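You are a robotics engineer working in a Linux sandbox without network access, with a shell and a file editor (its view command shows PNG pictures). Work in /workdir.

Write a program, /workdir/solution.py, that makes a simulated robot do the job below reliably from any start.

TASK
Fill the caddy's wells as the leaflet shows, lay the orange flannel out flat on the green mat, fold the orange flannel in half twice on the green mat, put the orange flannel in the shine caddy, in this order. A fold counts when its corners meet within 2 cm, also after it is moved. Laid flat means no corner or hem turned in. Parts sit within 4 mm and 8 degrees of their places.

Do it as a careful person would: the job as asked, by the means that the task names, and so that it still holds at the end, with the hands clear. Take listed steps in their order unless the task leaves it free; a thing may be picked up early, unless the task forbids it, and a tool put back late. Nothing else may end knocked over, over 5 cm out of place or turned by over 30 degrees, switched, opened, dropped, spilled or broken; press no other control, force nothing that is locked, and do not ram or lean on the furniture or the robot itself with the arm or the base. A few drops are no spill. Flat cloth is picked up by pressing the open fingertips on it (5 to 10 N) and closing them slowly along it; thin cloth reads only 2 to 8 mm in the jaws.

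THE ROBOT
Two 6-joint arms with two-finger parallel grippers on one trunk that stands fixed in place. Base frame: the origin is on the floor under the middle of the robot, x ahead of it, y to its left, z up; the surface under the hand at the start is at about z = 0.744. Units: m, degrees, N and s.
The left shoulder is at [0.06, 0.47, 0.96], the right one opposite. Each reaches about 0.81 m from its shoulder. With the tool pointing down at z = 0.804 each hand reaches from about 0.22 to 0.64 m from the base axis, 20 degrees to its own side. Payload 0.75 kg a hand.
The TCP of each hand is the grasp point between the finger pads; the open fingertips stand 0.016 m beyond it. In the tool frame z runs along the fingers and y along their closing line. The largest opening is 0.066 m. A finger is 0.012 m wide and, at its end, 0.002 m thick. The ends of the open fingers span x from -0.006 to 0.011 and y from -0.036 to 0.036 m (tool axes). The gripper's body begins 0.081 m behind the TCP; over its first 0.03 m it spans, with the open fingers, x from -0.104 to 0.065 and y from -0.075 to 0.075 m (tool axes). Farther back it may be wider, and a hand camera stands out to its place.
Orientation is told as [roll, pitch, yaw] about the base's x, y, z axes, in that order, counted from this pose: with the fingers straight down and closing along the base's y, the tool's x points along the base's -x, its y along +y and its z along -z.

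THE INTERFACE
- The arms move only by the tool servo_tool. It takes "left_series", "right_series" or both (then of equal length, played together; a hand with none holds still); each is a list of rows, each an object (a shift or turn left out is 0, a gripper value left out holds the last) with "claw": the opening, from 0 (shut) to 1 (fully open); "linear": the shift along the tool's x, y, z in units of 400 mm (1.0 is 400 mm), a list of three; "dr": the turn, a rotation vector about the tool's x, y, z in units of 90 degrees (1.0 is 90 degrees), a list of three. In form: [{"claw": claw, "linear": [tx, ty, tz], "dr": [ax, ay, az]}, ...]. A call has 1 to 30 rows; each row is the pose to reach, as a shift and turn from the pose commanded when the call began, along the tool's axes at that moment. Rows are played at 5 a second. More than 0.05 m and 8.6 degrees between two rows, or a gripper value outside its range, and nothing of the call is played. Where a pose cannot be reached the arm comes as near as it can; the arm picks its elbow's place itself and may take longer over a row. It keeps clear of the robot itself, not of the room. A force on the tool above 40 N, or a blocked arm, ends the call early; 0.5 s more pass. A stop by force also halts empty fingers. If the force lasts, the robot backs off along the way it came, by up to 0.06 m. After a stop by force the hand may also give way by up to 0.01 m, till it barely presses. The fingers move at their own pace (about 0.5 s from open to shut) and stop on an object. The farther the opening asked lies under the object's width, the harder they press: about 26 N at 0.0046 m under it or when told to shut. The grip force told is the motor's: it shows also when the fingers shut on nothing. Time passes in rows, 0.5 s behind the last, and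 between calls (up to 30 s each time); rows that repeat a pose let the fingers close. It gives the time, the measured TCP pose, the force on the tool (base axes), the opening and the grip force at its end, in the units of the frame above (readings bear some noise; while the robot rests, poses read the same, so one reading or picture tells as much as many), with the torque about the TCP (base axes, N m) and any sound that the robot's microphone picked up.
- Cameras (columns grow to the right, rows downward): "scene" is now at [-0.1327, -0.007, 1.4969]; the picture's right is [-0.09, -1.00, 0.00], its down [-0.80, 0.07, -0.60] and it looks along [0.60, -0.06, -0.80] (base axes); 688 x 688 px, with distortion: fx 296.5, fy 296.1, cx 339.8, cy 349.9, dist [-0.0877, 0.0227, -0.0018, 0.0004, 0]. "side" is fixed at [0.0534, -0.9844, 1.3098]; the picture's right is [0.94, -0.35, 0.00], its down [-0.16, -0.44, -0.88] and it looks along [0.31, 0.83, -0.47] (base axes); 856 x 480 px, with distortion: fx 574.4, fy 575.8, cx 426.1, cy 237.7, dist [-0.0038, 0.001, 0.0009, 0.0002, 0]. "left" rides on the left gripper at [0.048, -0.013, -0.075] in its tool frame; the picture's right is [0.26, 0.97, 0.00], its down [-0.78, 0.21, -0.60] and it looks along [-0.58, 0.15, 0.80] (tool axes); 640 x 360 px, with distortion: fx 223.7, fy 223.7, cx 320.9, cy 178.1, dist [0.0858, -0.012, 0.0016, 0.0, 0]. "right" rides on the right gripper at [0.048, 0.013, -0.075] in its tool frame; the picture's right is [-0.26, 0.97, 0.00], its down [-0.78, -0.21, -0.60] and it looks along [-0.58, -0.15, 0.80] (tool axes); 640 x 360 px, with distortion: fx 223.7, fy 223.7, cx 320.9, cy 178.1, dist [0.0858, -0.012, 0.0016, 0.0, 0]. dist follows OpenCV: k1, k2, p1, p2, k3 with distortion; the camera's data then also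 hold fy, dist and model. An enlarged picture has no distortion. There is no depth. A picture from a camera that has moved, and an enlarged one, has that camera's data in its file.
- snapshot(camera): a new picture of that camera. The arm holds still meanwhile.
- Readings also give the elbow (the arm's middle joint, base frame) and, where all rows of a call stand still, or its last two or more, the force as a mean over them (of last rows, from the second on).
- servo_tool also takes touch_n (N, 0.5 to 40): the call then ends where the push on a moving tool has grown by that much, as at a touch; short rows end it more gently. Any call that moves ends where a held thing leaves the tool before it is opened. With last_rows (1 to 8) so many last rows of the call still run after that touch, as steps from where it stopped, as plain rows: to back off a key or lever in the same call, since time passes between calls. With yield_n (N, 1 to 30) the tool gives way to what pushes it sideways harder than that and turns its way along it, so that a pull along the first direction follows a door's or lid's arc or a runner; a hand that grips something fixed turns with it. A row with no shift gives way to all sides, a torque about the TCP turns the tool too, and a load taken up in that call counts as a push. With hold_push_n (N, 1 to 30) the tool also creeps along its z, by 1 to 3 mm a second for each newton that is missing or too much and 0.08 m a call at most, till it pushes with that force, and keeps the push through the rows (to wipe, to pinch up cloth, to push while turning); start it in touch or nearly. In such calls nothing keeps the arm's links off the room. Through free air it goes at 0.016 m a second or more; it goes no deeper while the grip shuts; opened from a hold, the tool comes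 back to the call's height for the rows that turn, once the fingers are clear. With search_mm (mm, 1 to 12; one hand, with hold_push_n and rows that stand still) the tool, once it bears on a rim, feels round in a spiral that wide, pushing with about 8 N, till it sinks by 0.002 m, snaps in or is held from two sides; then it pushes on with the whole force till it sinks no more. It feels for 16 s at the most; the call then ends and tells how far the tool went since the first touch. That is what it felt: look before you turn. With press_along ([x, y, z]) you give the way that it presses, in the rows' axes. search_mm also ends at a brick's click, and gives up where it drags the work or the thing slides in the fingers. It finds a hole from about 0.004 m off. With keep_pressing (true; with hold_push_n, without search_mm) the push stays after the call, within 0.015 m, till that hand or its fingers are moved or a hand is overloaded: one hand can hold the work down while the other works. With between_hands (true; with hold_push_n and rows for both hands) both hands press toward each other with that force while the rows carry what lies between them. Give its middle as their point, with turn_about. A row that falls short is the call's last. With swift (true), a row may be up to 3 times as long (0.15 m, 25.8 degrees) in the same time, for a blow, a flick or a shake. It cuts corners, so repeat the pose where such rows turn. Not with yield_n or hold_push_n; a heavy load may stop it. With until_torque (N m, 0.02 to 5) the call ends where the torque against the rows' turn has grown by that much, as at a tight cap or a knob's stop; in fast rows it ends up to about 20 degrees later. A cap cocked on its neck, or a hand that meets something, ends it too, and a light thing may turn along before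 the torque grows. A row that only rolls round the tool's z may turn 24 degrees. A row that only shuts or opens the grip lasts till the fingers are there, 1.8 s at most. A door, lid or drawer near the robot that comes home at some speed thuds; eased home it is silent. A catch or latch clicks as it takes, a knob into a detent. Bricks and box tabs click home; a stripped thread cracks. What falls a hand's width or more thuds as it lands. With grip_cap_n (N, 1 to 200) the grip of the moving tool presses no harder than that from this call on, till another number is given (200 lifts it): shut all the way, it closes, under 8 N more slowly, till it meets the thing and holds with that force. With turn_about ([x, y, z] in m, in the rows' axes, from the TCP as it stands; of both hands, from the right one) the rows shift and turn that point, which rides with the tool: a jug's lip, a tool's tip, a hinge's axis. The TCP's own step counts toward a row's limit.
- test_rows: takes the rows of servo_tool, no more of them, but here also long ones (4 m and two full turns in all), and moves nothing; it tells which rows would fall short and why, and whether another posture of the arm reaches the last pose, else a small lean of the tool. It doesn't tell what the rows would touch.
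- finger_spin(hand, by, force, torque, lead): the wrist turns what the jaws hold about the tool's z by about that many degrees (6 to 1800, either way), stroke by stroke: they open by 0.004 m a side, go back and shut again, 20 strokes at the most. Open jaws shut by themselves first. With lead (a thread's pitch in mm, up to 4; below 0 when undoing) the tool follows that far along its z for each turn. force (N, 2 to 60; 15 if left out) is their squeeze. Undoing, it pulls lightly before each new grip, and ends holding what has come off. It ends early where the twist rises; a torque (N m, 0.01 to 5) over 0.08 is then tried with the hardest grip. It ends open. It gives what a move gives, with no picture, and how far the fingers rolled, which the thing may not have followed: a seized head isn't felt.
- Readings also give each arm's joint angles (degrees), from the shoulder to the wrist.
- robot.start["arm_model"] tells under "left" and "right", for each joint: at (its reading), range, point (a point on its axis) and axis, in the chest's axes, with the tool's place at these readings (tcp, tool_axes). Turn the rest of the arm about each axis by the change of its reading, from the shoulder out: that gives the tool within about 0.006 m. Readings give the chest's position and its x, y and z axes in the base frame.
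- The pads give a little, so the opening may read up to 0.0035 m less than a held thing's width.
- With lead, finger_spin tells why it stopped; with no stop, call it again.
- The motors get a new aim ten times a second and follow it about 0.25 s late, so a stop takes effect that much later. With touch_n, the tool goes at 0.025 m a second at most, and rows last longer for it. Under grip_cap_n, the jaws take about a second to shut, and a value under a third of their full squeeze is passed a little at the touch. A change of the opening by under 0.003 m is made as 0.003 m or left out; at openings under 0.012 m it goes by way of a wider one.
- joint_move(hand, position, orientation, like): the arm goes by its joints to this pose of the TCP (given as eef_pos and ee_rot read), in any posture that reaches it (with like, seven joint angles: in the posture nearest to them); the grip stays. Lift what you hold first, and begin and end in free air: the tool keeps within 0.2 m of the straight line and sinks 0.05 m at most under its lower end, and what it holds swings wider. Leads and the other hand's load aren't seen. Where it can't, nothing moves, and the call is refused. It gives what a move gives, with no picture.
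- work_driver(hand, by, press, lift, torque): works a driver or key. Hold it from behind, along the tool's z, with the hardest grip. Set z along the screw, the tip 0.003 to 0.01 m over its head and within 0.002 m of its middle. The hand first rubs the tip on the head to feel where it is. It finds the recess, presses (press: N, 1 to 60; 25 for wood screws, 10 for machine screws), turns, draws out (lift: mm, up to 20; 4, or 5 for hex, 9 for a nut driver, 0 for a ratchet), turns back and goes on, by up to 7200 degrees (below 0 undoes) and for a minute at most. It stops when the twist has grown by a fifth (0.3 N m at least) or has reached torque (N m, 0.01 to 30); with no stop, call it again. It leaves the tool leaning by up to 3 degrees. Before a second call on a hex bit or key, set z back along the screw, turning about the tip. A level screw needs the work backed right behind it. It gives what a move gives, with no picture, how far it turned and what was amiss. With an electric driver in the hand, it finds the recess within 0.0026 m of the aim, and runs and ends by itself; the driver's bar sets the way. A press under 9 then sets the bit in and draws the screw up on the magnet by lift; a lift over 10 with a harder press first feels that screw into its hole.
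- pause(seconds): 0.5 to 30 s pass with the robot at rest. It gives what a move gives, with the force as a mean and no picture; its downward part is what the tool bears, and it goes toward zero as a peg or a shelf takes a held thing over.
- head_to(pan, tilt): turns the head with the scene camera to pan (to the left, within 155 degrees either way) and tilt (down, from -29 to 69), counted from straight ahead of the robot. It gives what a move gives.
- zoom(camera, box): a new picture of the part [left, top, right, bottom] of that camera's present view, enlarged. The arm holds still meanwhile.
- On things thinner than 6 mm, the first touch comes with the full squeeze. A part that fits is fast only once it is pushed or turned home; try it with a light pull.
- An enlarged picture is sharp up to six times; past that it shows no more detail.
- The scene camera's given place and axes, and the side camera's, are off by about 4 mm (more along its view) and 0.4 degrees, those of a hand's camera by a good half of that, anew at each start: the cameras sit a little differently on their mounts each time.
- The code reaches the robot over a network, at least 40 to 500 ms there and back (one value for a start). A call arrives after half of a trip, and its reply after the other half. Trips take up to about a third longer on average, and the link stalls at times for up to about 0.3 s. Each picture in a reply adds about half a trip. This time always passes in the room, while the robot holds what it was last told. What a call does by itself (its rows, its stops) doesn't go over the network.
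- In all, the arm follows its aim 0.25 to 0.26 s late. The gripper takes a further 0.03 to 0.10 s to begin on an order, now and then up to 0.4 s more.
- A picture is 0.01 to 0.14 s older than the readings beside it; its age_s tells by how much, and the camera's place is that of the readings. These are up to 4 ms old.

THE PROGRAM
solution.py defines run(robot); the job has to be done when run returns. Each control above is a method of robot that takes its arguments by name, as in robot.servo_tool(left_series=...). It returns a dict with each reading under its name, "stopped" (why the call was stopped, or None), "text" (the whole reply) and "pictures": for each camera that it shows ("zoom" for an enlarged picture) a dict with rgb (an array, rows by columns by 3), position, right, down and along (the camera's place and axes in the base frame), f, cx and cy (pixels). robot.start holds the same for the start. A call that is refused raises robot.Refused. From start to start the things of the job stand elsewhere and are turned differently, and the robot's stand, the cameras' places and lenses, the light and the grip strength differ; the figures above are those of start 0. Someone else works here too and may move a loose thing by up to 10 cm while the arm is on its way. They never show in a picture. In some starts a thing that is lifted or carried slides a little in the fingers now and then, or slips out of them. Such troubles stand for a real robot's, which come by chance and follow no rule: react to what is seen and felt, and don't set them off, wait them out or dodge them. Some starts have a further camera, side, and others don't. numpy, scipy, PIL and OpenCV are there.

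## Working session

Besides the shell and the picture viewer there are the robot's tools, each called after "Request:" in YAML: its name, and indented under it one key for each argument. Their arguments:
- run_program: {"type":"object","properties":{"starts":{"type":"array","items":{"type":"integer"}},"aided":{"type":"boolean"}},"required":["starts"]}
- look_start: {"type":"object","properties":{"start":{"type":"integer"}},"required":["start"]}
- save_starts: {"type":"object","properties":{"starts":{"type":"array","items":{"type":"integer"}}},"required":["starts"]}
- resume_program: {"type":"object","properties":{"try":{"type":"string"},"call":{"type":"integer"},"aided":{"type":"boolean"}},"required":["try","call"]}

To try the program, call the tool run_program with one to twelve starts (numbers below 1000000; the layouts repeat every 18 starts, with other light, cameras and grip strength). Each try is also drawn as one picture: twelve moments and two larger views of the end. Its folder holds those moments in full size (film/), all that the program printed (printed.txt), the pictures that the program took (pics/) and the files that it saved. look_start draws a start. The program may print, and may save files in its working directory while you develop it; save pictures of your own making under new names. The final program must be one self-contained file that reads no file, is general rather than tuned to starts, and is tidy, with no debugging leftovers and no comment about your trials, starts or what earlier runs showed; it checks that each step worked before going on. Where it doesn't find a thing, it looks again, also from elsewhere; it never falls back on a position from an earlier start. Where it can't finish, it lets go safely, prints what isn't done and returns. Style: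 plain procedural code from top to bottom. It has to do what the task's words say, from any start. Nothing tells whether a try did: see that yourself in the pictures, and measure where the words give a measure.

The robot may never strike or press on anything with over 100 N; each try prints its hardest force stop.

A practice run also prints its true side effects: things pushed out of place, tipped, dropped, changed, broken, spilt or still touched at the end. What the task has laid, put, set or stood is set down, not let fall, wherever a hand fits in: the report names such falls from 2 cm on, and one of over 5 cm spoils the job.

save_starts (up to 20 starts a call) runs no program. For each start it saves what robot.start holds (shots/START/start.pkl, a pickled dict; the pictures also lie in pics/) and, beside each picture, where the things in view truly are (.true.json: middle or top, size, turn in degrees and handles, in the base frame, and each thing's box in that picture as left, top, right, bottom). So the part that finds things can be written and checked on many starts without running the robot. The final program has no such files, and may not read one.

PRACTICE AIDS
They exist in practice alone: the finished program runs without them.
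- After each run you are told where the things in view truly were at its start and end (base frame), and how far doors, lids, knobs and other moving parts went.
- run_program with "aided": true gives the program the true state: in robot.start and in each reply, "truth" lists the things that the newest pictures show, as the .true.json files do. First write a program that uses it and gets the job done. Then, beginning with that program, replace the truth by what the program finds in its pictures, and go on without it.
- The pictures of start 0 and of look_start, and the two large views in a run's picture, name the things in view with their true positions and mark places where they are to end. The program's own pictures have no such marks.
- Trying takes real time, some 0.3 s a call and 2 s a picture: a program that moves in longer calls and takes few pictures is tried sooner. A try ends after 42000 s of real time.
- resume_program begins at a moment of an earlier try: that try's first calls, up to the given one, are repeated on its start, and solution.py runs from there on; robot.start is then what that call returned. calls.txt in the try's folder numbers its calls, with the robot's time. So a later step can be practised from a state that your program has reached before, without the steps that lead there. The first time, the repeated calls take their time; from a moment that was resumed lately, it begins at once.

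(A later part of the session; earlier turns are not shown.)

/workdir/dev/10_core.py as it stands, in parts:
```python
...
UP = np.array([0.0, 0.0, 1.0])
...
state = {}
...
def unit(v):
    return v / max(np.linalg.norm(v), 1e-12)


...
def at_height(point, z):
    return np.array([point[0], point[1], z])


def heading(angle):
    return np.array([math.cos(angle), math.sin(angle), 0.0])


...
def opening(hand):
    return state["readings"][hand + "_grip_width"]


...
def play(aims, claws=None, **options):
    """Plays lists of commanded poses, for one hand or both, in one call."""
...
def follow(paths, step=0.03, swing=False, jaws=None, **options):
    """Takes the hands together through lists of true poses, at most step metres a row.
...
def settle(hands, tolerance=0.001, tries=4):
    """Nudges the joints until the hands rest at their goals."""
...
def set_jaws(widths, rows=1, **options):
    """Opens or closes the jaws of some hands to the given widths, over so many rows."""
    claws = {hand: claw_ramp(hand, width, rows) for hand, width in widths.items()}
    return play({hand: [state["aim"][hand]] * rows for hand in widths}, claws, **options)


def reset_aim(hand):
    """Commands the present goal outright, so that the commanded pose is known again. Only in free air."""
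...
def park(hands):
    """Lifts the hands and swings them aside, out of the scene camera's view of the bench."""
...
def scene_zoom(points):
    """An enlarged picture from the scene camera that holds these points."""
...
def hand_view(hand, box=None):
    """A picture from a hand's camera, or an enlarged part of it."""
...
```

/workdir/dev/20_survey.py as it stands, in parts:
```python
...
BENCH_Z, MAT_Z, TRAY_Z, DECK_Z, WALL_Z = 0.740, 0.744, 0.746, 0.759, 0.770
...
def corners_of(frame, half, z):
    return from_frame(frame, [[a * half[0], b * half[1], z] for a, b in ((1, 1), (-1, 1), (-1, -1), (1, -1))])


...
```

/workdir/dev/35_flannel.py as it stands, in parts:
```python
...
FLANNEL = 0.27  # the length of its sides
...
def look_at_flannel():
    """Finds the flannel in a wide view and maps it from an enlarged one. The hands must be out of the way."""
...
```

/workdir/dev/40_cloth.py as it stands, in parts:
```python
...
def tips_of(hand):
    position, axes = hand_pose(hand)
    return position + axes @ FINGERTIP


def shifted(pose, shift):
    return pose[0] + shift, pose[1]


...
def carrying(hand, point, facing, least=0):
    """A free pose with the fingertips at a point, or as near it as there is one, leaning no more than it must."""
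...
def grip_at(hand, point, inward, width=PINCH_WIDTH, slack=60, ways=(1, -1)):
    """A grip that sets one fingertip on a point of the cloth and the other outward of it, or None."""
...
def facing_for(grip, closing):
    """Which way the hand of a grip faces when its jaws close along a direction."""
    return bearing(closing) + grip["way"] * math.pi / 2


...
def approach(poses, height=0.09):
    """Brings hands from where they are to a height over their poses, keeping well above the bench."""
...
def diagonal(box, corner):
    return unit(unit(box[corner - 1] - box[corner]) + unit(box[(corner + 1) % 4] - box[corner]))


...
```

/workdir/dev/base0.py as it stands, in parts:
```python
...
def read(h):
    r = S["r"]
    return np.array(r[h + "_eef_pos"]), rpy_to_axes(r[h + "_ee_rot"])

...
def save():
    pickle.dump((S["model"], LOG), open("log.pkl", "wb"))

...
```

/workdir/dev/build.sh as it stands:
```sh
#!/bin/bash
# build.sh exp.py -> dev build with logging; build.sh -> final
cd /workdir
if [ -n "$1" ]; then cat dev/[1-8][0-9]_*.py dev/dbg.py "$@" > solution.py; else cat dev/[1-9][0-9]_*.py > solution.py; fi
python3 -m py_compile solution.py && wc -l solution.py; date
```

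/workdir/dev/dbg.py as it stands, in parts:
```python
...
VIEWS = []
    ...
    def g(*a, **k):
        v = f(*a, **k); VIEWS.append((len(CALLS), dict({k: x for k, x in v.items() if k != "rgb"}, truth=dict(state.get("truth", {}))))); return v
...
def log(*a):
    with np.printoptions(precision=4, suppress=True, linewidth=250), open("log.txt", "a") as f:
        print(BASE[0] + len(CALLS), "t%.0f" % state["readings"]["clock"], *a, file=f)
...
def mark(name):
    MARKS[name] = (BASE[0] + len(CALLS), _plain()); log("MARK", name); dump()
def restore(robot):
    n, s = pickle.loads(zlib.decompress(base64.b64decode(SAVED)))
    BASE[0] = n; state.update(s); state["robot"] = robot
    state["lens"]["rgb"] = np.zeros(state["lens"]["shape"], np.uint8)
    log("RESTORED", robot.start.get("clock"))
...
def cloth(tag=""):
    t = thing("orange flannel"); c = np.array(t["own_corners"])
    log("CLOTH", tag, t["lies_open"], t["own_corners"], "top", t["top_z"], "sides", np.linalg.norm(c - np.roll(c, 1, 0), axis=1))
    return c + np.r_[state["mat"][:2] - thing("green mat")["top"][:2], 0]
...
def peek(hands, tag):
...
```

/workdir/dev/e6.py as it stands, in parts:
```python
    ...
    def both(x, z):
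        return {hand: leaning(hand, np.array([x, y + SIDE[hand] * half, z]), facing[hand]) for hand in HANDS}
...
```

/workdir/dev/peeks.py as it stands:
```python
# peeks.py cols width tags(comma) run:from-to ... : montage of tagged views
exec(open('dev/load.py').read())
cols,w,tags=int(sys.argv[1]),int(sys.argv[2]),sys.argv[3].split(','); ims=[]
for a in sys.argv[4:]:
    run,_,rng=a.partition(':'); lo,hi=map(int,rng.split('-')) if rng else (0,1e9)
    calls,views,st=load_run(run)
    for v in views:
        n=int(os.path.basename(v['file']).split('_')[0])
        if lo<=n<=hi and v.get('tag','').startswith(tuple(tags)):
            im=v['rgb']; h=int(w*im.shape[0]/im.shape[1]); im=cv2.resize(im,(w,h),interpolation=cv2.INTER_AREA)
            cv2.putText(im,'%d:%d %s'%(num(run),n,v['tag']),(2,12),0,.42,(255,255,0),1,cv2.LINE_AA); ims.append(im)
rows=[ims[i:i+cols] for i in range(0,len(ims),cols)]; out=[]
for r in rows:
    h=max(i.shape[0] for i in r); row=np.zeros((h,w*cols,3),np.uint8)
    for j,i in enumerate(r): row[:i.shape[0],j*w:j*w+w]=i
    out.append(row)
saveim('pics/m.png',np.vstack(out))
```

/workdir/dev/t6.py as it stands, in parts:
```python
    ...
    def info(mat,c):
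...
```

View /workdir/pics/m.png

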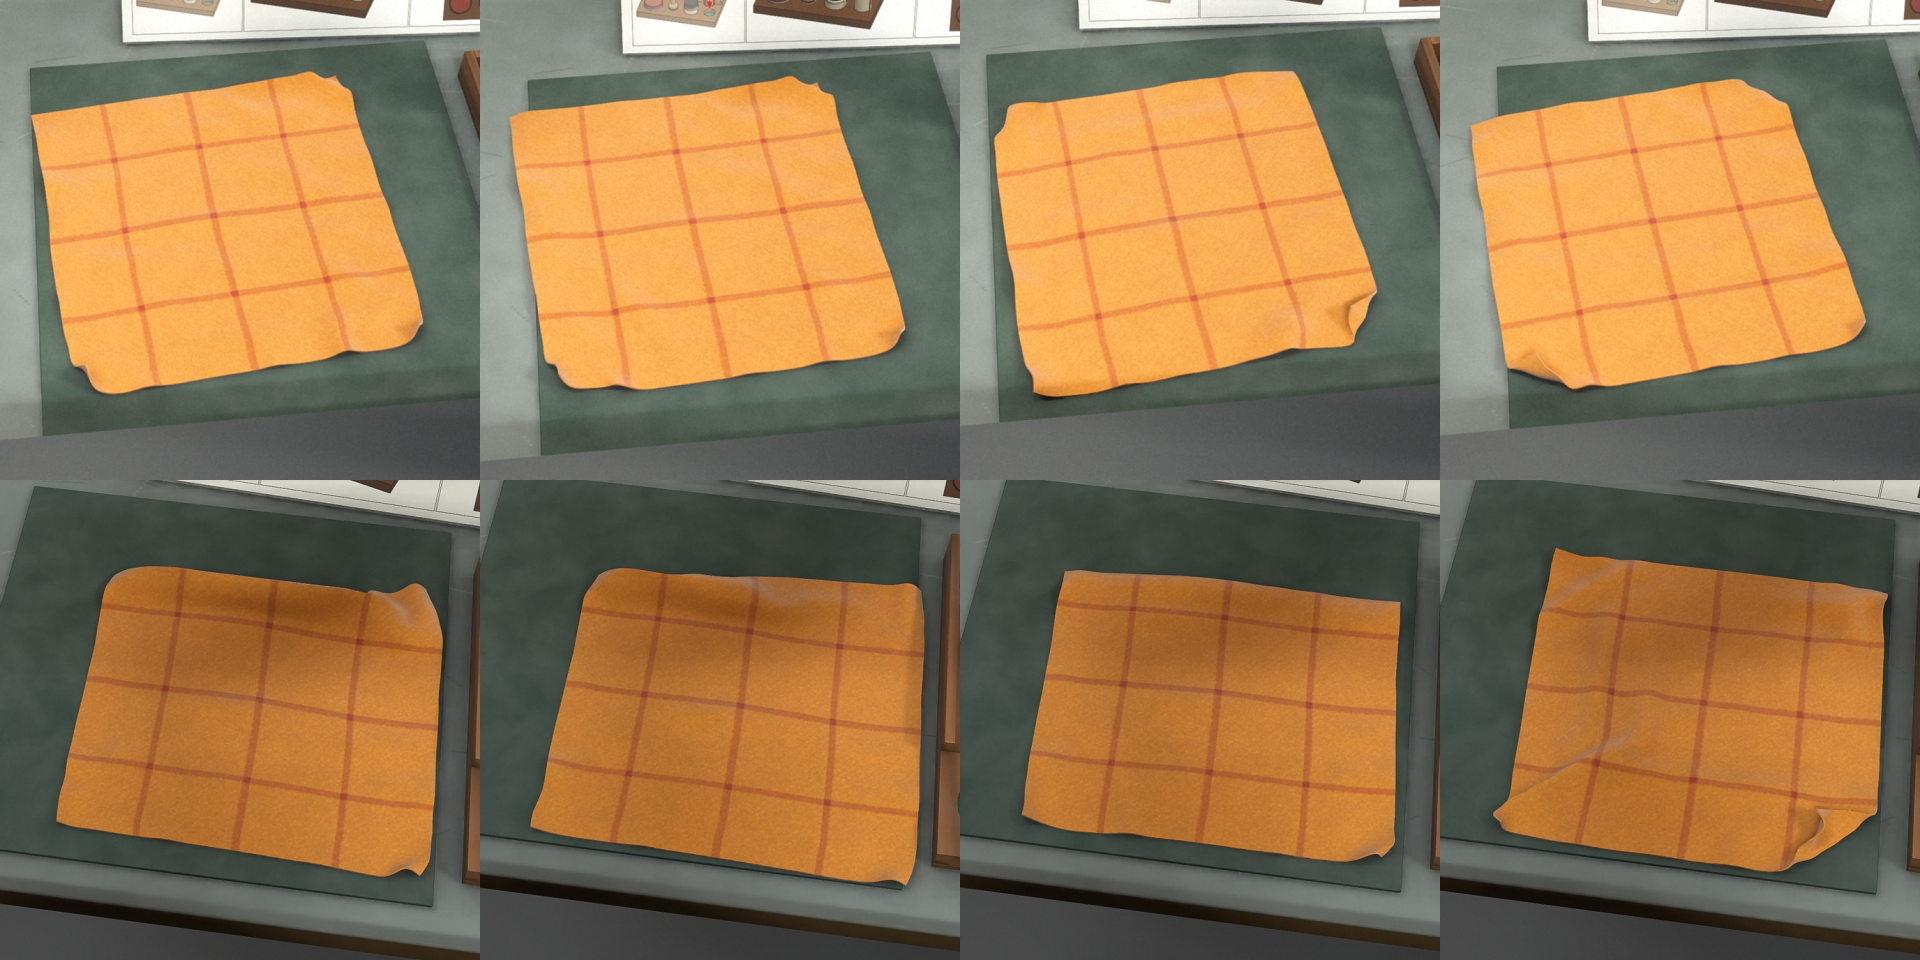

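```bash
cd /workdir && cat > /tmp/a.py <<'EOF'
import re,glob,numpy as np
for run in (0,5,7,12,16,1,3):
    L=open(f'runs/009_start{run}/log.txt').read().split('\n'); d=None; P=None; info={}
    for l in L:
        if 'STYLE' in l: d=re.search(r"depth': np.float64\(([\d.]+)",l).group(1); P=None
        if 'PAIR' in l: P=re.findall(r"np.float64\(([\d.]+)\), ([\d.]+), ([\d.]+)\)",l)
        m=re.search(r"(push|shut|up) (left|right) \[(.*?)\] miss \[(.*?)\] lean (\d+) Fz (\S+) w (\S+) (\S+)",l)
        if m:
            info[m.group(1),m.group(2)]=m
            if m.group(1)=='up' and P:
                p=P[m.group(2)=='right']
                if float(p[0])>.3: print(run,l.split()[1],m.group(2)[0],'depth',d,'score',p[0],'err',p[1],'lean',m.group(5),'Fz',info['push',m.group(2)].group(6),info['shut',m.group(2)].group(6),'shutmiss',info['shut',m.group(2)].group(4),'w',m.group(7),m.group(8))
EOF
python3 /tmp/a.py; python3 dev/peeks.py 8 240 up runs/009_start5 runs/009_start0 runs/009_start7
```

```text
0 t132 r depth 0.03 score 0.74 err 0.012 lean 0 Fz 8.3 8.6 shutmiss  7.3 -2.9  1.4 w 0.0024 11.2
0 t184 l depth 0.022 score 0.78 err 0.017 lean 0 Fz 9.9 8.6 shutmiss 6.9 0.2 1.7 w 0.002 5.6
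0 t184 r depth 0.022 score 0.62 err 0.014 lean 0 Fz 9.3 9.1 shutmiss 10.6  2.   1.4 w 0.0024 7.6
0 t231 l depth 0.022 score 0.89 err 0.016 lean 12 Fz 10.1 9.2 shutmiss 11.4  0.1  5.3 w 0.0 18.5
0 t262 l depth 0.038 score 0.73 err 0.019 lean 12 Fz 9.5 8.9 shutmiss 12.9  3.   5.3 w 0.0024 10.6
0 t262 r depth 0.038 score 0.44 err 0.012 lean 12 Fz 10.0 9.5 shutmiss 14.2 -0.6  1.9 w 0.0024 9.2
0 t309 r depth 0.022 score 0.64 err 0.016 lean 9 Fz 10.2 8.2 shutmiss 13.7 -3.   2.3 w 0.0024 8.9
5 t55 l depth 0.03 score 0.32 err 0.047 lean 0 Fz 9.9 11.3 shutmiss 11.2  2.3  3.9 w 0.0022 12.3
5 t55 r depth 0.03 score 0.8 err 0.001 lean 0 Fz 8.9 8.8 shutmiss 4.  0.6 2.4 w 0.0021 10.2
5 t103 l depth 0.03 score 0.91 err 0.001 lean 0 Fz 8.9 7.9 shutmiss 12.9 -4.4  2.9 w 0.0018 29.2
5 t103 r depth 0.03 score 0.37 err 0.004 lean 0 Fz 7.6 9.8 shutmiss 4.4 1.2 2.8 w 0.0024 19.1
5 t151 l depth 0.022 score 0.92 err 0.001 lean 0 Fz 7.2 8.5 shutmiss  1.4 -2.6  2.7 w 0.0018 29.0
5 t198 l depth 0.03 score 0.96 err 0.002 lean 0 Fz 7.5 7.3 shutmiss  0.6 -1.9  2.3 w 0.0019 5.6
5 t198 r depth 0.03 score 0.6 err 0.001 lean 0 Fz 7.4 8.9 shutmiss -0.7  3.9  2.8 w 0.0024 10.0
5 t237 r depth 0.038 score 0.75 err 0.006 lean 24 Fz 7.0 9.3 shutmiss  0.9 12.8  4.8 w 0.0026 3.8
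7 t56 r depth 0.038 score 0.89 err 0.004 lean 0 Fz 9.1 8.1 shutmiss  6.3 -0.7  2.8 w 0.0021 25.2
7 t104 l depth 0.022 score 0.38 err 0.004 lean 9 Fz 9.1 8.7 shutmiss 14.3 -7.3  2.9 w 0.0021 6.2
7 t154 l depth 0.038 score 0.9 err 0.002 lean 0 Fz 10.1 8.6 shutmiss -1.6 -6.5  1.1 w 0.0021 24.9
7 t154 r depth 0.038 score 0.58 err 0.001 lean 0 Fz 7.8 10.3 shutmiss  6.9 -2.8  2.7 w 0.0016 25.2
7 t238 l depth 0.03 score 0.62 err 0.003 lean 0 Fz 10.4 12.0 shutmiss 3.5 1.4 1.7 w 0.0023 5.6
7 t285 l depth 0.022 score 0.56 err 0.008 lean 33 Fz 7.1 7.3 shutmiss  20.1 -11.8   5.7 w 0.0025 4.5
16 t61 r depth 0.038 score 0.82 err 0.001 lean 0 Fz 9.4 8.9 shutmiss  7.9 -1.   3.1 w 0.0023 11.1
16 t113 r depth 0.038 score 0.47 err 0.003 lean 0 Fz 8.7 9.1 shutmiss -0.1  3.6  3.  w 0.0017 32.7
16 t158 r depth 0.038 score 0.94 err 0.001 lean 9 Fz 7.7 9.0 shutmiss 13.2 -0.5  4.  w 0.0017 11.8
1 t58 r depth 0.022 score 0.77 err 0.002 lean 0 Fz 8.9 9.2 shutmiss  3.3 -0.1  2.6 w 0.002 23.2
1 t104 l depth 0.03 score 0.56 err 0.005 lean 30 Fz 7.0 8.1 shutmiss 18.8 -8.7  4.9 w 0.0003 0.0
1 t104 r depth 0.03 score 0.51 err 0.012 lean 0 Fz 6.5 10.4 shutmiss 0.1 4.1 2.5 w 0.002 5.3
1 t132 r depth 0.022 score 0.59 err 0.001 lean 12 Fz 9.2 8.3 shutmiss 16.3  5.8  3.9 w 0.0017 13.7
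1 t182 r depth 0.038 score 0.83 err 0.008 lean 12 Fz 9.0 9.3 shutmiss 15.6  3.4  3.5 w 0.0026 7.2
1 t232 r depth 0.022 score 0.61 err 0.002 lean 15 Fz 8.9 7.9 shutmiss 16.3  4.9  3.7 w 0.002 3.5
3 t110 l depth 0.038 score 0.56 err 0.001 lean 9 Fz 9.2 9.8 shutmiss 16.2 -5.3  3.6 w 0.002 6.7
3 t262 l depth 0.038 score 0.79 err 0.001 lean 0 Fz 9.8 9.5 shutmiss  0.4 -2.7  2.5 w 0.002 11.0
3 t310 l depth 0.038 score 0.49 err 0.003 lean 0 Fz 7.1 9.2 shutmiss  4.3 -0.7  2.5 w 0.0019 27.2
```

View /workdir/pics/m.png

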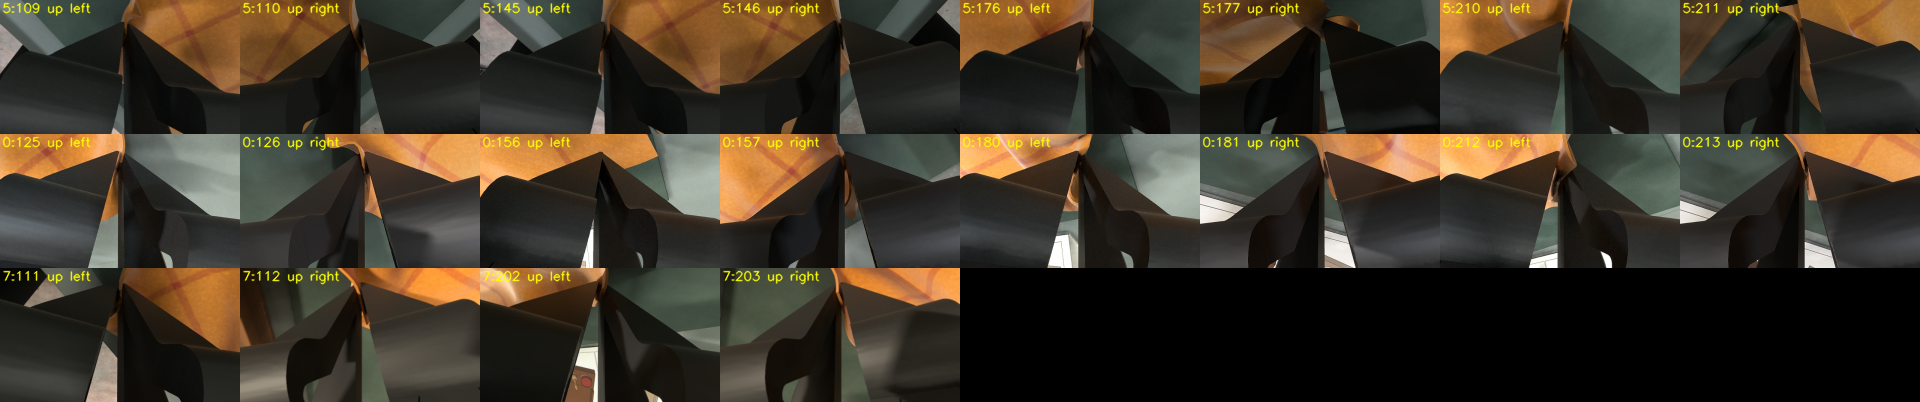

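```bash
cd /workdir && cat > dev/e10.py <<'EOF'

def seen(tag):
    f = look_at_flannel(); VIEWS[-1][1]["tag"] = tag
    c = cloth("%s area %.3f sides %s gaps %s" % (tag, f["area"] / FLANNEL ** 2, np.round(f["sides"] * 1000), np.round(f["gaps"] * 1000))); mark(tag)
    return f, c

def snap(hand, tag):
    hand_view(hand, (200, 70, 440, 230)); VIEWS[-1][1]["tag"] = "s " + tag + " %.1f" % (opening(hand) * 1000)

def trial(hand, tag, middle, closing, width, last=0.0, push=5):
    grip = grip_at(hand, middle + closing * width / 2, closing, width, slack=0)
    set_jaws({hand: width}); approach({hand: grip["pose"]})
    follow({hand: [shifted(grip["pose"], 0.012 * UP)]}, step=0.025)
    follow({hand: [grip["pose"]]}, step=0.006)
    play({hand: [state["aim"][hand]] * 3}, hold_push_n=push)
    peek([hand], "push"); snap(hand, tag)
    for k, w in enumerate(np.linspace(width, last, 5)[1:]):
        follow({hand: [shifted(grip["pose"], 0.001 * (k + 1) * closing)]}, step=0.0005, jaws=w, hold_push_n=push)
        snap(hand, tag)
    peek([hand], "shut")
    follow({hand: [shifted(grip["pose"], 0.04 * UP)]}, step=0.012); reset_aim(hand)
    peek([hand], "up"); snap(hand, tag + " up"); cloth(tag)
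    follow({hand: [shifted(grip["pose"], 0.008 * UP)]}, step=0.012)
    set_jaws({hand: 0.05}, 3); snap(hand, tag + " open")
    follow({hand: [shifted(grip["pose"], 0.05 * UP)]}, step=0.02); snap(hand, tag + " off")
    park([hand])
    return seen("look " + tag)[0]["box"]

@guarded
def run(robot):
    restore(robot)
    f, c = seen("look")
    box = f["box"]
    d = diagonal(box, 3)
    box = trial("right", "A", box[3] + 0.0075 * d, d, 0.045)
    box = trial("right", "B", (box[2] + box[3]) / 2 - 0.002 * heading(1.57), heading(1.57), 0.045)
    box = trial("right", "C", box.mean(0) + [0.04, -0.04, 0], heading(1.57), 0.045, 0.005)
    box = trial("right", "D", box.mean(0) + [-0.04, 0.03, 0], heading(1.57), 0.045)
    d = diagonal(box, 3)
    box = trial("right", "E", box[3] + 0.03 * d, np.cross(UP, d), 0.04)
EOF
dev/build.sh dev/_state.py dev/e10.py
```

```text
1338 solution.py
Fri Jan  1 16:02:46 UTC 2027
```

Request:
resume_program:
  try: "009_start12"
  call: 49
  aided: true

```text
start 12: the program ran to its end; ended at 265 s after 127 calls; force stops 0; side effects: none; picture: runs/014_start12/film.png
truly, at the start (base frame, m): wax tin middle [0.24, 0.217, 0.753], turned 143.0 degrees; dauber middle [0.265, 0.424, 0.779], turned 169.0 degrees; cream jar middle [0.317, 0.267, 0.764], turned -90.0 degrees; edge dye bottle middle [0.333, 0.174, 0.777], turned -100.0 degrees; orange flannel middle [0.496, 0.279, 0.756], its own corners [[0.525, 0.268, 0.741], [0.498, 0.177, 0.741], [0.547, 0.194, 0.744], [0.43, 0.31, 0.741]], 29% lying open; green mat top [0.395, -0.085, 0.744], turned -90.0 degrees; caddy top [0.425, -0.41, 0.746], turned -90.0 degrees; steel shank middle [0.33, 0.523, 0.76], turned 0.0 degrees; heel dowel middle [0.423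, 0.525, 0.769], turned 0.0 degrees; heel dowel middle [0.468, 0.525, 0.769], turned 0.0 degrees; cork filler middle [0.397, 0.586, 0.76], turned 0.0 degrees; rubber top piece middle [0.294, 0.585, 0.762], turned 0.0 degrees
truly, at the end (base frame, m): wax tin middle [0.24, 0.217, 0.753], turned 143.0 degrees; dauber middle [0.265, 0.424, 0.779], turned 169.0 degrees; cream jar middle [0.317, 0.267, 0.764], turned -90.0 degrees; edge dye bottle middle [0.332, 0.173, 0.777], turned -100.0 degrees; orange flannel middle [0.416, -0.098, 0.747], its own corners [[0.55, 0.033, 0.745], [0.543, -0.224, 0.745], [0.283, -0.222, 0.756], [0.288, 0.014, 0.745]], 90% lying open; green mat top [0.395, -0.085, 0.744], turned -90.0 degrees; caddy top [0.425, -0.41, 0.746], turned -90.0 degrees; rubber top piece middle [0.294, 0.585, 0.762], turned 0.0 degrees; dark heel lift middle [0.294, 0.673, 0.761], turned 0.0 degrees; dark heel lift middle [0.394, 0.673, 0.761], turned 0.0 degrees; cork filler middle [0.397, 0.586, 0.76], turned 0.0 degrees; steel shank middle [0.33, 0.523, 0.76], turned 0.0 degrees; parts board middle [0.395, 0.665, 0.756], turned -90.0 degrees; heel dowel middle [0.423, 0.525, 0.769], turned 0.0 degrees; leather sole middle [0.395, 0.773, 0.768], turned 0.0 degrees; heel dowel middle [0.468, 0.525, 0.769], turned 0.0 degrees
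```

```bash
cd /workdir && r=$(ls -d runs/* | tail -1); python3 dev/peeks.py 6 320 look $r; cp pics/m.png pics/m1.png; python3 dev/peeks.py 8 240 "s " $r; python3 -c "
from PIL import Image; import numpy as np
a,b=[np.array(Image.open('pics/'+n)) for n in ('m.png','m1.png')]; Image.fromarray(np.vstack([a,b])).save('pics/m.png')"; cut -c1-200 $r/log.txt | grep -v MARK
```

```text
49 t100 RESTORED 100.4
51 t100 CLOTH look area 1.020 sides [275. 272. 277. 266.] gaps [ 5. 12.  2.  2.] 0.98 [[0.53, 0.068, 0.745], [0.515, -0.203, 0.745], [0.248, -0.188, 0.754], [0.269, 0.078, 0.745]] top 0.755 sides [0.2
56 t110    push right [ 0.5083 -0.1918  0.7467] miss [-1.9  2.4  2.7] lean 0 Fz 8.4 w 0.0451 0.0
65 t117    shut right [ 0.5084 -0.189   0.7469] miss [0.8 2.1 3. ] lean 0 Fz 6.8 w 0.0027 4.0
67 t120    up right [ 0.5107 -0.1932  0.7846] miss [0.5 1.1 0.6] lean 0 Fz -5.0 w 0.0019 33.4
68 t120 CLOTH A 0.97 [[0.544, 0.051, 0.745], [0.513, -0.199, 0.786], [0.267, -0.206, 0.757], [0.275, 0.059, 0.75]] top 0.798 sides [0.2692 0.2552 0.2478 0.2652]
76 t130 CLOTH look A area 1.024 sides [277. 269. 277. 267.] gaps [ 6.  7.  5. 12.] 0.99 [[0.544, 0.051, 0.745], [0.525, -0.212, 0.745], [0.269, -0.208, 0.757], [0.276, 0.058, 0.75]] top 0.757 sides [0
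81 t140    push right [ 0.4002 -0.2166  0.7473] miss [-2.4 -0.8  3.3] lean 0 Fz 7.4 w 0.0449 0.4
90 t147    shut right [ 0.4062 -0.2088  0.7475] miss [3.6 2.8 3.5] lean 0 Fz 8.8 w 0.0 25.7
92 t149    up right [ 0.3989 -0.2183  0.7824] miss [-3.5 -2.4 -1.7] lean 0 Fz -4.8 w 0.0 26.1
93 t149 CLOTH B 0.97 [[0.543, 0.047, 0.745], [0.531, -0.215, 0.745], [0.274, -0.217, 0.757], [0.276, 0.049, 0.75]] top 0.757 sides [0.2671 0.2623 0.2573 0.2661]
101 t160 CLOTH look B area 1.020 sides [276. 268. 277. 268.] gaps [ 5.  7.  6. 12.] 0.97 [[0.543, 0.047, 0.745], [0.531, -0.215, 0.745], [0.274, -0.217, 0.757], [0.276, 0.049, 0.75]] top 0.757 sides [
106 t170    push right [ 0.4479 -0.1212  0.7472] miss [-1.9  1.3  3.2] lean 0 Fz 8.0 w 0.0451 0.1
115 t182    shut right [ 0.4542 -0.1149  0.7473] miss [4.2 3.4 3.3] lean 0 Fz 7.6 w 0.0049 0.1
117 t185    up right [ 0.4466 -0.1256  0.7798] miss [-2.9 -2.9 -4.3] lean 0 Fz -5.2 w 0.0051 0.1
118 t185 CLOTH C 0.88 [[0.553, 0.023, 0.745], [0.515, -0.213, 0.745], [0.288, -0.223, 0.757], [0.286, 0.041, 0.75]] top 0.789 sides [0.2677 0.239  0.2275 0.2641]
126 t196 CLOTH look C area 0.961 sides [249. 273. 275. 261.] gaps [10.  7. 11.  4.] 0.93 [[0.553, 0.024, 0.745], [0.521, -0.228, 0.745], [0.286, -0.227, 0.757], [0.289, 0.037, 0.75]] top 0.765 sides [
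131 t206    push right [ 0.3764 -0.0636  0.7477] miss [-1.8 -0.7  3.7] lean 0 Fz 7.5 w 0.0451 0.1
140 t218    shut right [ 0.3816 -0.0561  0.7477] miss [3.3 2.7 3.8] lean 0 Fz 7.5 w 0.0024 4.0
142 t221    up right [ 0.3755 -0.0663  0.7809] miss [-2.5 -3.2 -3.1] lean 0 Fz -4.8 w 0.0024 4.1
143 t221 CLOTH D 0.84 [[0.544, 0.031, 0.745], [0.519, -0.225, 0.745], [0.271, -0.202, 0.756], [0.291, 0.014, 0.748]] top 0.792 sides [0.2536 0.2572 0.2493 0.2171]
151 t232 CLOTH look D area 0.910 sides [268. 273. 227. 272.] gaps [18.  6. 10.  7.] 0.87 [[0.546, 0.034, 0.745], [0.52, -0.225, 0.745], [0.27, -0.202, 0.757], [0.288, 0.014, 0.745]] top 0.766 sides [0
156 t242    push right [ 0.5159 -0.2024  0.7467] miss [-1.9  0.3  2.7] lean 0 Fz 8.6 w 0.0405 0.2
165 t250    shut right [ 0.5213 -0.1991  0.7466] miss [6.  5.9 2.6] lean 0 Fz 9.8 w 0.0 25.6
167 t253    up right [ 0.5185 -0.2018  0.7849] miss [0.6 1.  0.9] lean 0 Fz -4.6 w 0.0 25.1
168 t253 CLOTH E 0.9 [[0.55, 0.033, 0.745], [0.543, -0.224, 0.745], [0.283, -0.222, 0.756], [0.288, 0.014, 0.745]] top 0.759 sides [0.2627 0.2571 0.2602 0.2363]
176 t264 CLOTH look E area 0.938 sides [260. 274. 245. 272.] gaps [ 9.  7. 10.  3.] 0.9 [[0.55, 0.033, 0.745], [0.543, -0.224, 0.745], [0.283, -0.222, 0.756], [0.288, 0.014, 0.745]] top 0.759 sides [0
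```

View /workdir/pics/m.png

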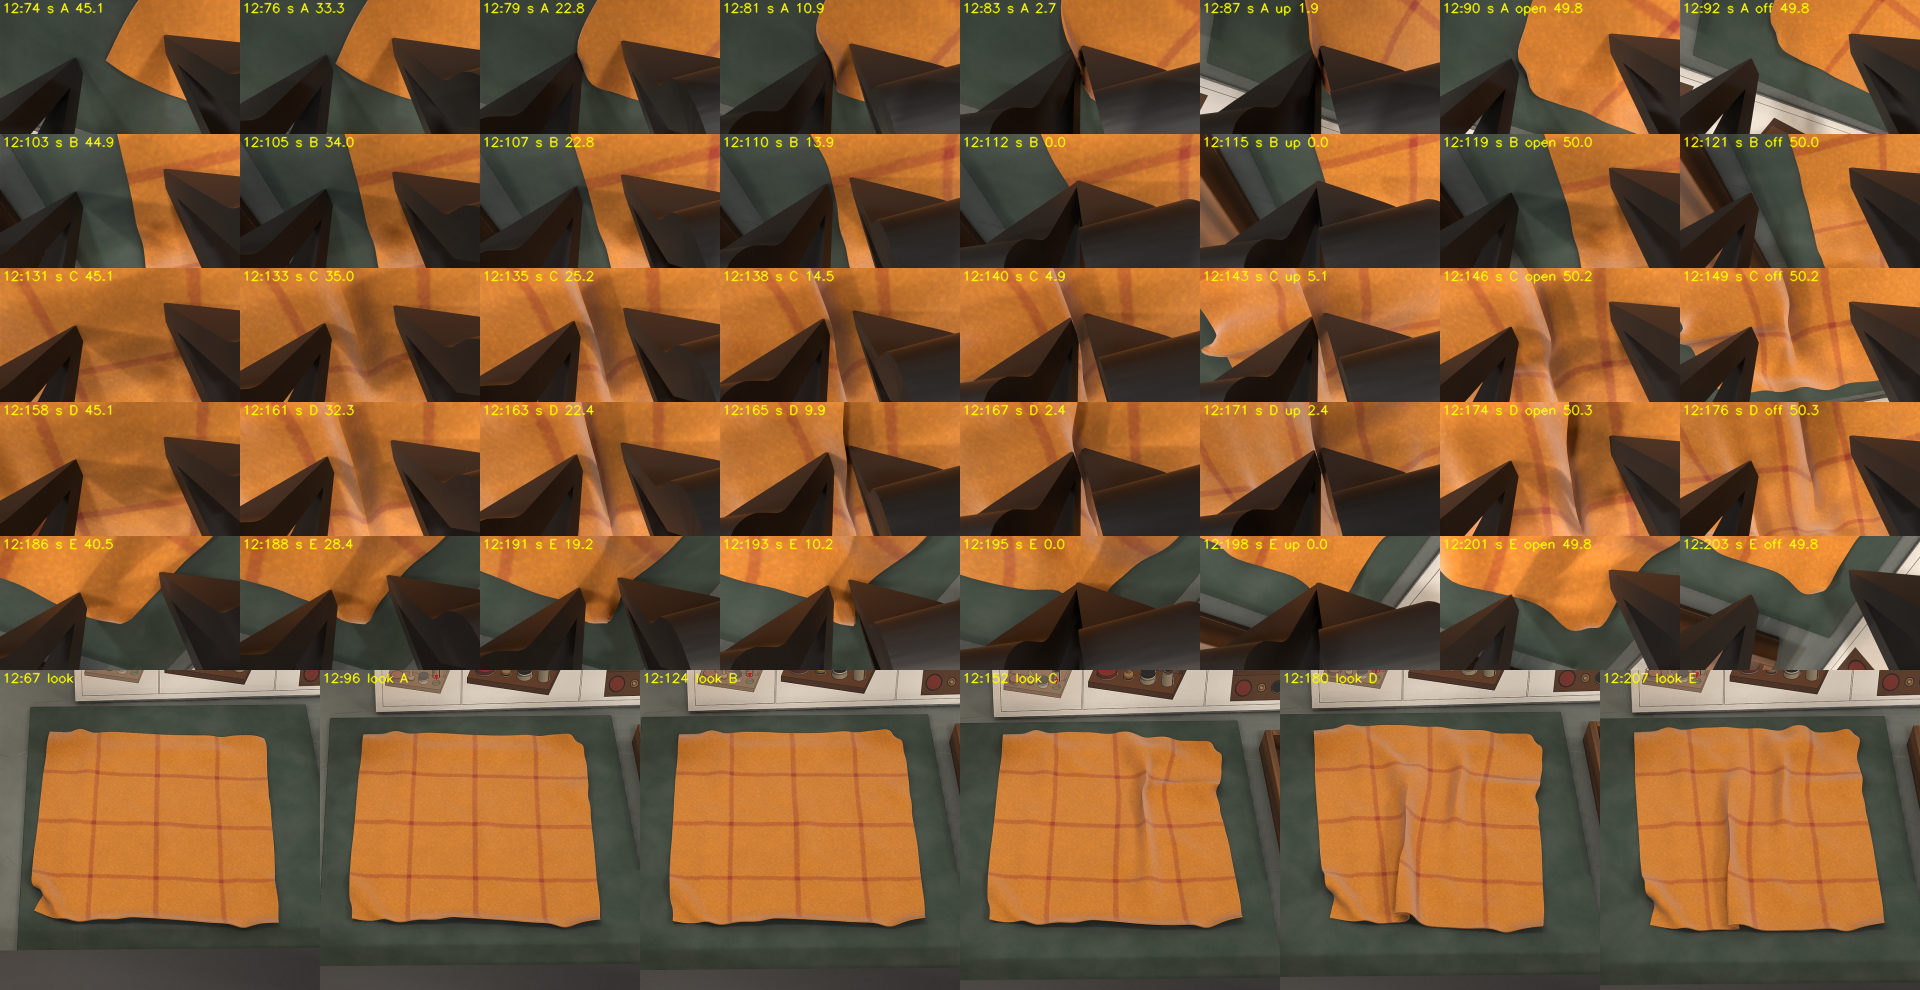

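```bash
cd /workdir && cat > dev/e11.py <<'EOF'

def seen(tag):
    f = look_at_flannel(); VIEWS[-1][1]["tag"] = tag
    c = cloth("%s area %.3f sides %s gaps %s" % (tag, f["area"] / FLANNEL ** 2, np.round(f["sides"] * 1000), np.round(f["gaps"] * 1000))); mark(tag)
    log("PAIRS", np.round(1000 * np.sort([np.linalg.norm(a - b) for i, a in enumerate(c) for b in c[:i]])))
    return f, c

def snap(hand, tag):
    hand_view(hand, (140, 30, 500, 270)); VIEWS[-1][1]["tag"] = "s " + tag + " %.1f" % (opening(hand) * 1000)

def wide(tag, hands):
    m = np.mean([tips_of(h) for h in hands], 0); m[2] = (m[2] + MAT_Z) / 2
    scene_zoom(corners_of([m[0], m[1], 0], (0.2, 0.2), m[2])); VIEWS[-1][1]["tag"] = "look " + tag; cloth(tag)

def ridge(spots, closing, ways, width=0.045, last=0.0, push=5):
    grips = {hand: grip_at(hand, p + closing * width / 2, closing, width, slack=0, ways=ways[hand]) for hand, p in spots.items()}
    set_jaws({hand: width for hand in grips}); approach({hand: g["pose"] for hand, g in grips.items()})
    follow({hand: [shifted(g["pose"], 0.014 * UP)] for hand, g in grips.items()}, step=0.025)
    settle(list(grips))
    follow({hand: [g["pose"]] for hand, g in grips.items()}, step=0.006)
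    play({hand: [state["aim"][hand]] * 3 for hand in grips}, hold_push_n=push)
    peek(grips, "push")
    follow({hand: [shifted(g["pose"], 0.004 * closing)] for hand, g in grips.items()}, step=0.0005, jaws=last, hold_push_n=push)
    peek(grips, "shut")
    follow({hand: [shifted(g["pose"], 0.04 * UP)] for hand, g in grips.items()}, step=0.012)
    for hand in grips: reset_aim(hand)
    peek(grips, "up")
    for hand in grips: snap(hand, "up")
    return grips

def hang_and_lay(grips, way, ends, length=0.135):
    def poses(back, z):
        return {hand: carrying(hand, at_height(ends[hand] - back * way, MAT_Z + z), facing_for(g, g["closing"])) for hand, g in grips.items()}
    follow({hand: [carrying(hand, at_height(tips_of(hand), MAT_Z + length + 0.02), facing_for(g, g["closing"]))] for hand, g in grips.items()}, step=0.02)
    legs = [poses(length + 0.05, length + 0.015)]
    follow({hand: [leg[hand] for leg in legs] for hand in grips}, step=0.02)
    wide("hang", grips)
    legs = [poses(length - 0.01, length - 0.03), poses(0.05, 0.035), poses(0.0, 0.006)]
    follow({hand: [leg[hand] for leg in legs] for hand in grips}, step=0.014)
    wide("laid", grips)
    for hand in grips: snap(hand, "laid")
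    follow({hand: [shifted(state["goal"][hand], 0.012 * way + 0.004 * UP)] for hand in grips}, step=0.004, jaws=0.03)
    for hand in grips: snap(hand, "open")
    follow({hand: [shifted(state["goal"][hand], 0.03 * way + 0.008 * UP), shifted(state["goal"][hand], 0.04 * way + 0.09 * UP)] for hand in grips}, step=0.015)
    park(list(grips))

@guarded
def run(robot):
    restore(robot)
    f, c = seen("look")
    box = f["box"]
    a, b = (box[0] + box[1]) / 2, (box[2] + box[3]) / 2
    left = unit(a - b); ahead = np.cross(left, UP)
    spots = {"left": a - 0.03 * left, "right": b + 0.03 * left}
    grips = ridge(spots, ahead, {"left": (1,), "right": (-1,)}, last=LAST)
    hang_and_lay(grips, ahead, {hand: p + 0.04 * ahead for hand, p in spots.items()})
    f, c = seen("look fold1")
    box = f["box"]
    a, b = (box[0] + box[1]) / 2, (box[2] + box[3]) / 2
    left = unit(a - b)
    grips = ridge({"right": (a + b) / 2}, left, {"right": (-1,)}, last=LAST)
    hang_and_lay(grips, -left, {"right": (a + b) / 2 - 0.06 * left})
    f, c = seen("look fold2")
LAST = 0.0
EOF
cat > dev/both.sh <<'EOF'
#!/bin/bash
# both.sh run : looks on top, hand snaps below
cd /workdir; r=${1:-$(ls -d runs/* | tail -1)}
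python3 dev/peeks.py ${2:-7} $((1680/${2:-7})) look $r; cp pics/m.png pics/m1.png; python3 dev/peeks.py 7 240 "s " $r; python3 -c "
from PIL import Image; import numpy as np
a,b=[np.array(Image.open('pics/'+n)) for n in ('m1.png','m.png')]; w=min(a.shape[1],b.shape[1]); Image.fromarray(np.vstack([a[:,:w],b[:,:w]])).save('pics/m.png')"; cut -c1-220 $r/log.txt | grep -v MARK | sed -E 's/ top 0.*//'
EOF
chmod +x dev/both.sh; dev/build.sh dev/_state.py dev/e11.py
```

```text
1362 solution.py
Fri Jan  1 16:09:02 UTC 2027
```

Request:
resume_program:
  try: "009_start12"
  call: 49
  aided: true

```text
start 12: the program ran to its end; ended at 182 s after 52 calls; force stops 0; side effects: none; picture: runs/015_start12/film.png
truly, at the start (base frame, m): wax tin middle [0.24, 0.217, 0.753], turned 143.0 degrees; dauber middle [0.265, 0.424, 0.779], turned 169.0 degrees; cream jar middle [0.317, 0.267, 0.764], turned -90.0 degrees; edge dye bottle middle [0.333, 0.174, 0.777], turned -100.0 degrees; orange flannel middle [0.496, 0.279, 0.756], its own corners [[0.525, 0.268, 0.741], [0.498, 0.177, 0.741], [0.547, 0.194, 0.744], [0.43, 0.31, 0.741]], 29% lying open; green mat top [0.395, -0.085, 0.744], turned -90.0 degrees; caddy top [0.425, -0.41, 0.746], turned -90.0 degrees; steel shank middle [0.33, 0.523, 0.76], turned 0.0 degrees; heel dowel middle [0.423, 0.525, 0.769], turned 0.0 degrees; heel dowel middle [0.468, 0.525, 0.769], turned 0.0 degrees; cork filler middle [0.397, 0.586, 0.76], turned 0.0 degrees; rubber top piece middle [0.294, 0.585, 0.762], turned 0.0 degrees
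truly, at the end (base frame, m): wax tin middle [0.24, 0.217, 0.753], turned 143.0 degrees; dauber middle [0.265, 0.424, 0.779], turned 169.0 degrees; cream jar middle [0.317, 0.267, 0.764], turned -90.0 degrees; edge dye bottle middle [0.332, 0.173, 0.777], turned -100.0 degrees; orange flannel middle [0.386, -0.037, 0.754], its own corners [[0.378, 0.049, 0.751], [0.429, -0.034, 0.745], [0.33, -0.001, 0.745], [0.317, 0.003, 0.768]], 30% lying open; green mat top [0.395, -0.085, 0.744], turned -90.0 degrees; caddy top [0.425, -0.41, 0.746], turned -90.0 degrees; rubber top piece middle [0.294, 0.585, 0.762], turned 0.0 degrees; dark heel lift middle [0.294, 0.673, 0.761], turned 0.0 degrees; dark heel lift middle [0.394, 0.673, 0.761], turned 0.0 degrees; cork filler middle [0.397, 0.586, 0.76], turned 0.0 degrees; steel shank middle [0.33, 0.523, 0.76], turned 0.0 degrees; parts board middle [0.395, 0.665, 0.756], turned -90.0 degrees; heel dowel middle [0.423, 0.525, 0.769], turned 0.0 degrees; leather sole middle [0.395, 0.773, 0.768], turned 0.0 degrees; heel dowel middle [0.468, 0.525, 0.769], turned 0.0 degrees
```

```bash
cd /workdir && dev/both.sh "" 4
```

```text
49 t100 RESTORED 100.4
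51 t100 CLOTH look area 1.020 sides [275. 272. 277. 266.] gaps [ 5. 12.  2.  2.] 0.98 [[0.53, 0.068, 0.745], [0.515, -0.203, 0.745], [0.248, -0.188, 0.754], [0.269, 0.078, 0.745]]
51 t100 PAIRS [261. 267. 268. 271. 373. 381.]
58 t113    push left [0.3946 0.052  0.748 ] miss [0.  0.1 4. ] lean 0 Fz 7.8 w 0.0451 0.3
58 t113    push right [ 0.3832 -0.1652  0.7475] miss [-0.6 -1.5  3.6] lean 0 Fz 7.9 w 0.0451 0.0
59 t116    shut left [0.4013 0.0467 0.7482] miss [ 2.7 -4.8  4.2] lean 0 Fz 9.0 w 0.0019 32.9
59 t116    shut right [ 0.3899 -0.1602  0.7475] miss [2.  3.5 3.5] lean 0 Fz 8.0 w 0.0019 32.7
62 t119    up left [0.3927 0.0537 0.7824] miss [-1.7  1.7 -1.6] lean 0 Fz -3.3 w 0.0019 32.7
62 t119    up right [ 0.3794 -0.1664  0.7821] miss [-4.3 -2.7 -1.9] lean 0 Fz -4.9 w 0.0019 33.3
67 t125 CLOTH hang 0.1 [[0.252, 0.079, 0.771], [0.26, -0.185, 0.768], [0.219, -0.176, 0.775], [0.26, 0.079, 0.779]]
69 t130 CLOTH laid 0.47 [[0.322, 0.083, 0.752], [0.306, -0.192, 0.751], [0.305, -0.191, 0.757], [0.323, 0.074, 0.759]]
79 t144 CLOTH look fold1 area 0.534 sides [274. 141. 279. 140.] gaps [1. 8. 6. 0.] 0.5 [[0.321, 0.082, 0.752], [0.306, -0.192, 0.75], [0.305, -0.191, 0.757], [0.32, 0.074, 0.754]]
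79 t144 PAIRS [  7.   8. 265. 266. 274. 274.]
85 t156    push right [ 0.3804 -0.0535  0.7483] miss [1.7 1.9 4.3] lean 0 Fz 7.8 w 0.0456 0.4
86 t158    shut right [ 0.3837 -0.0491  0.7483] miss [4.8 2.2 4.3] lean 0 Fz 8.1 w 0.0019 33.0
88 t161    up right [ 0.3772 -0.0595  0.7802] miss [-1.3 -3.8 -3.8] lean 0 Fz -4.3 w 0.0019 32.8
92 t165 CLOTH hang 0.15 [[0.375, 0.05, 0.745], [0.426, -0.027, 0.751], [0.338, 0.048, 0.765], [0.346, 0.097, 0.765]]
94 t170 CLOTH laid 0.29 [[0.378, 0.049, 0.753], [0.429, -0.034, 0.745], [0.33, -0.002, 0.745], [0.317, 0.003, 0.769]]
101 t181 CLOTH look fold2 area 0.328 sides [189. 142. 184. 129.] gaps [26. 21. 24. 15.] 0.3 [[0.378, 0.049, 0.751], [0.429, -0.034, 0.745], [0.33, -0.001, 0.745], [0.317, 0.003, 0.768]]
101 t181 PAIRS [ 27.  70.  78.  98. 104. 120.]
```

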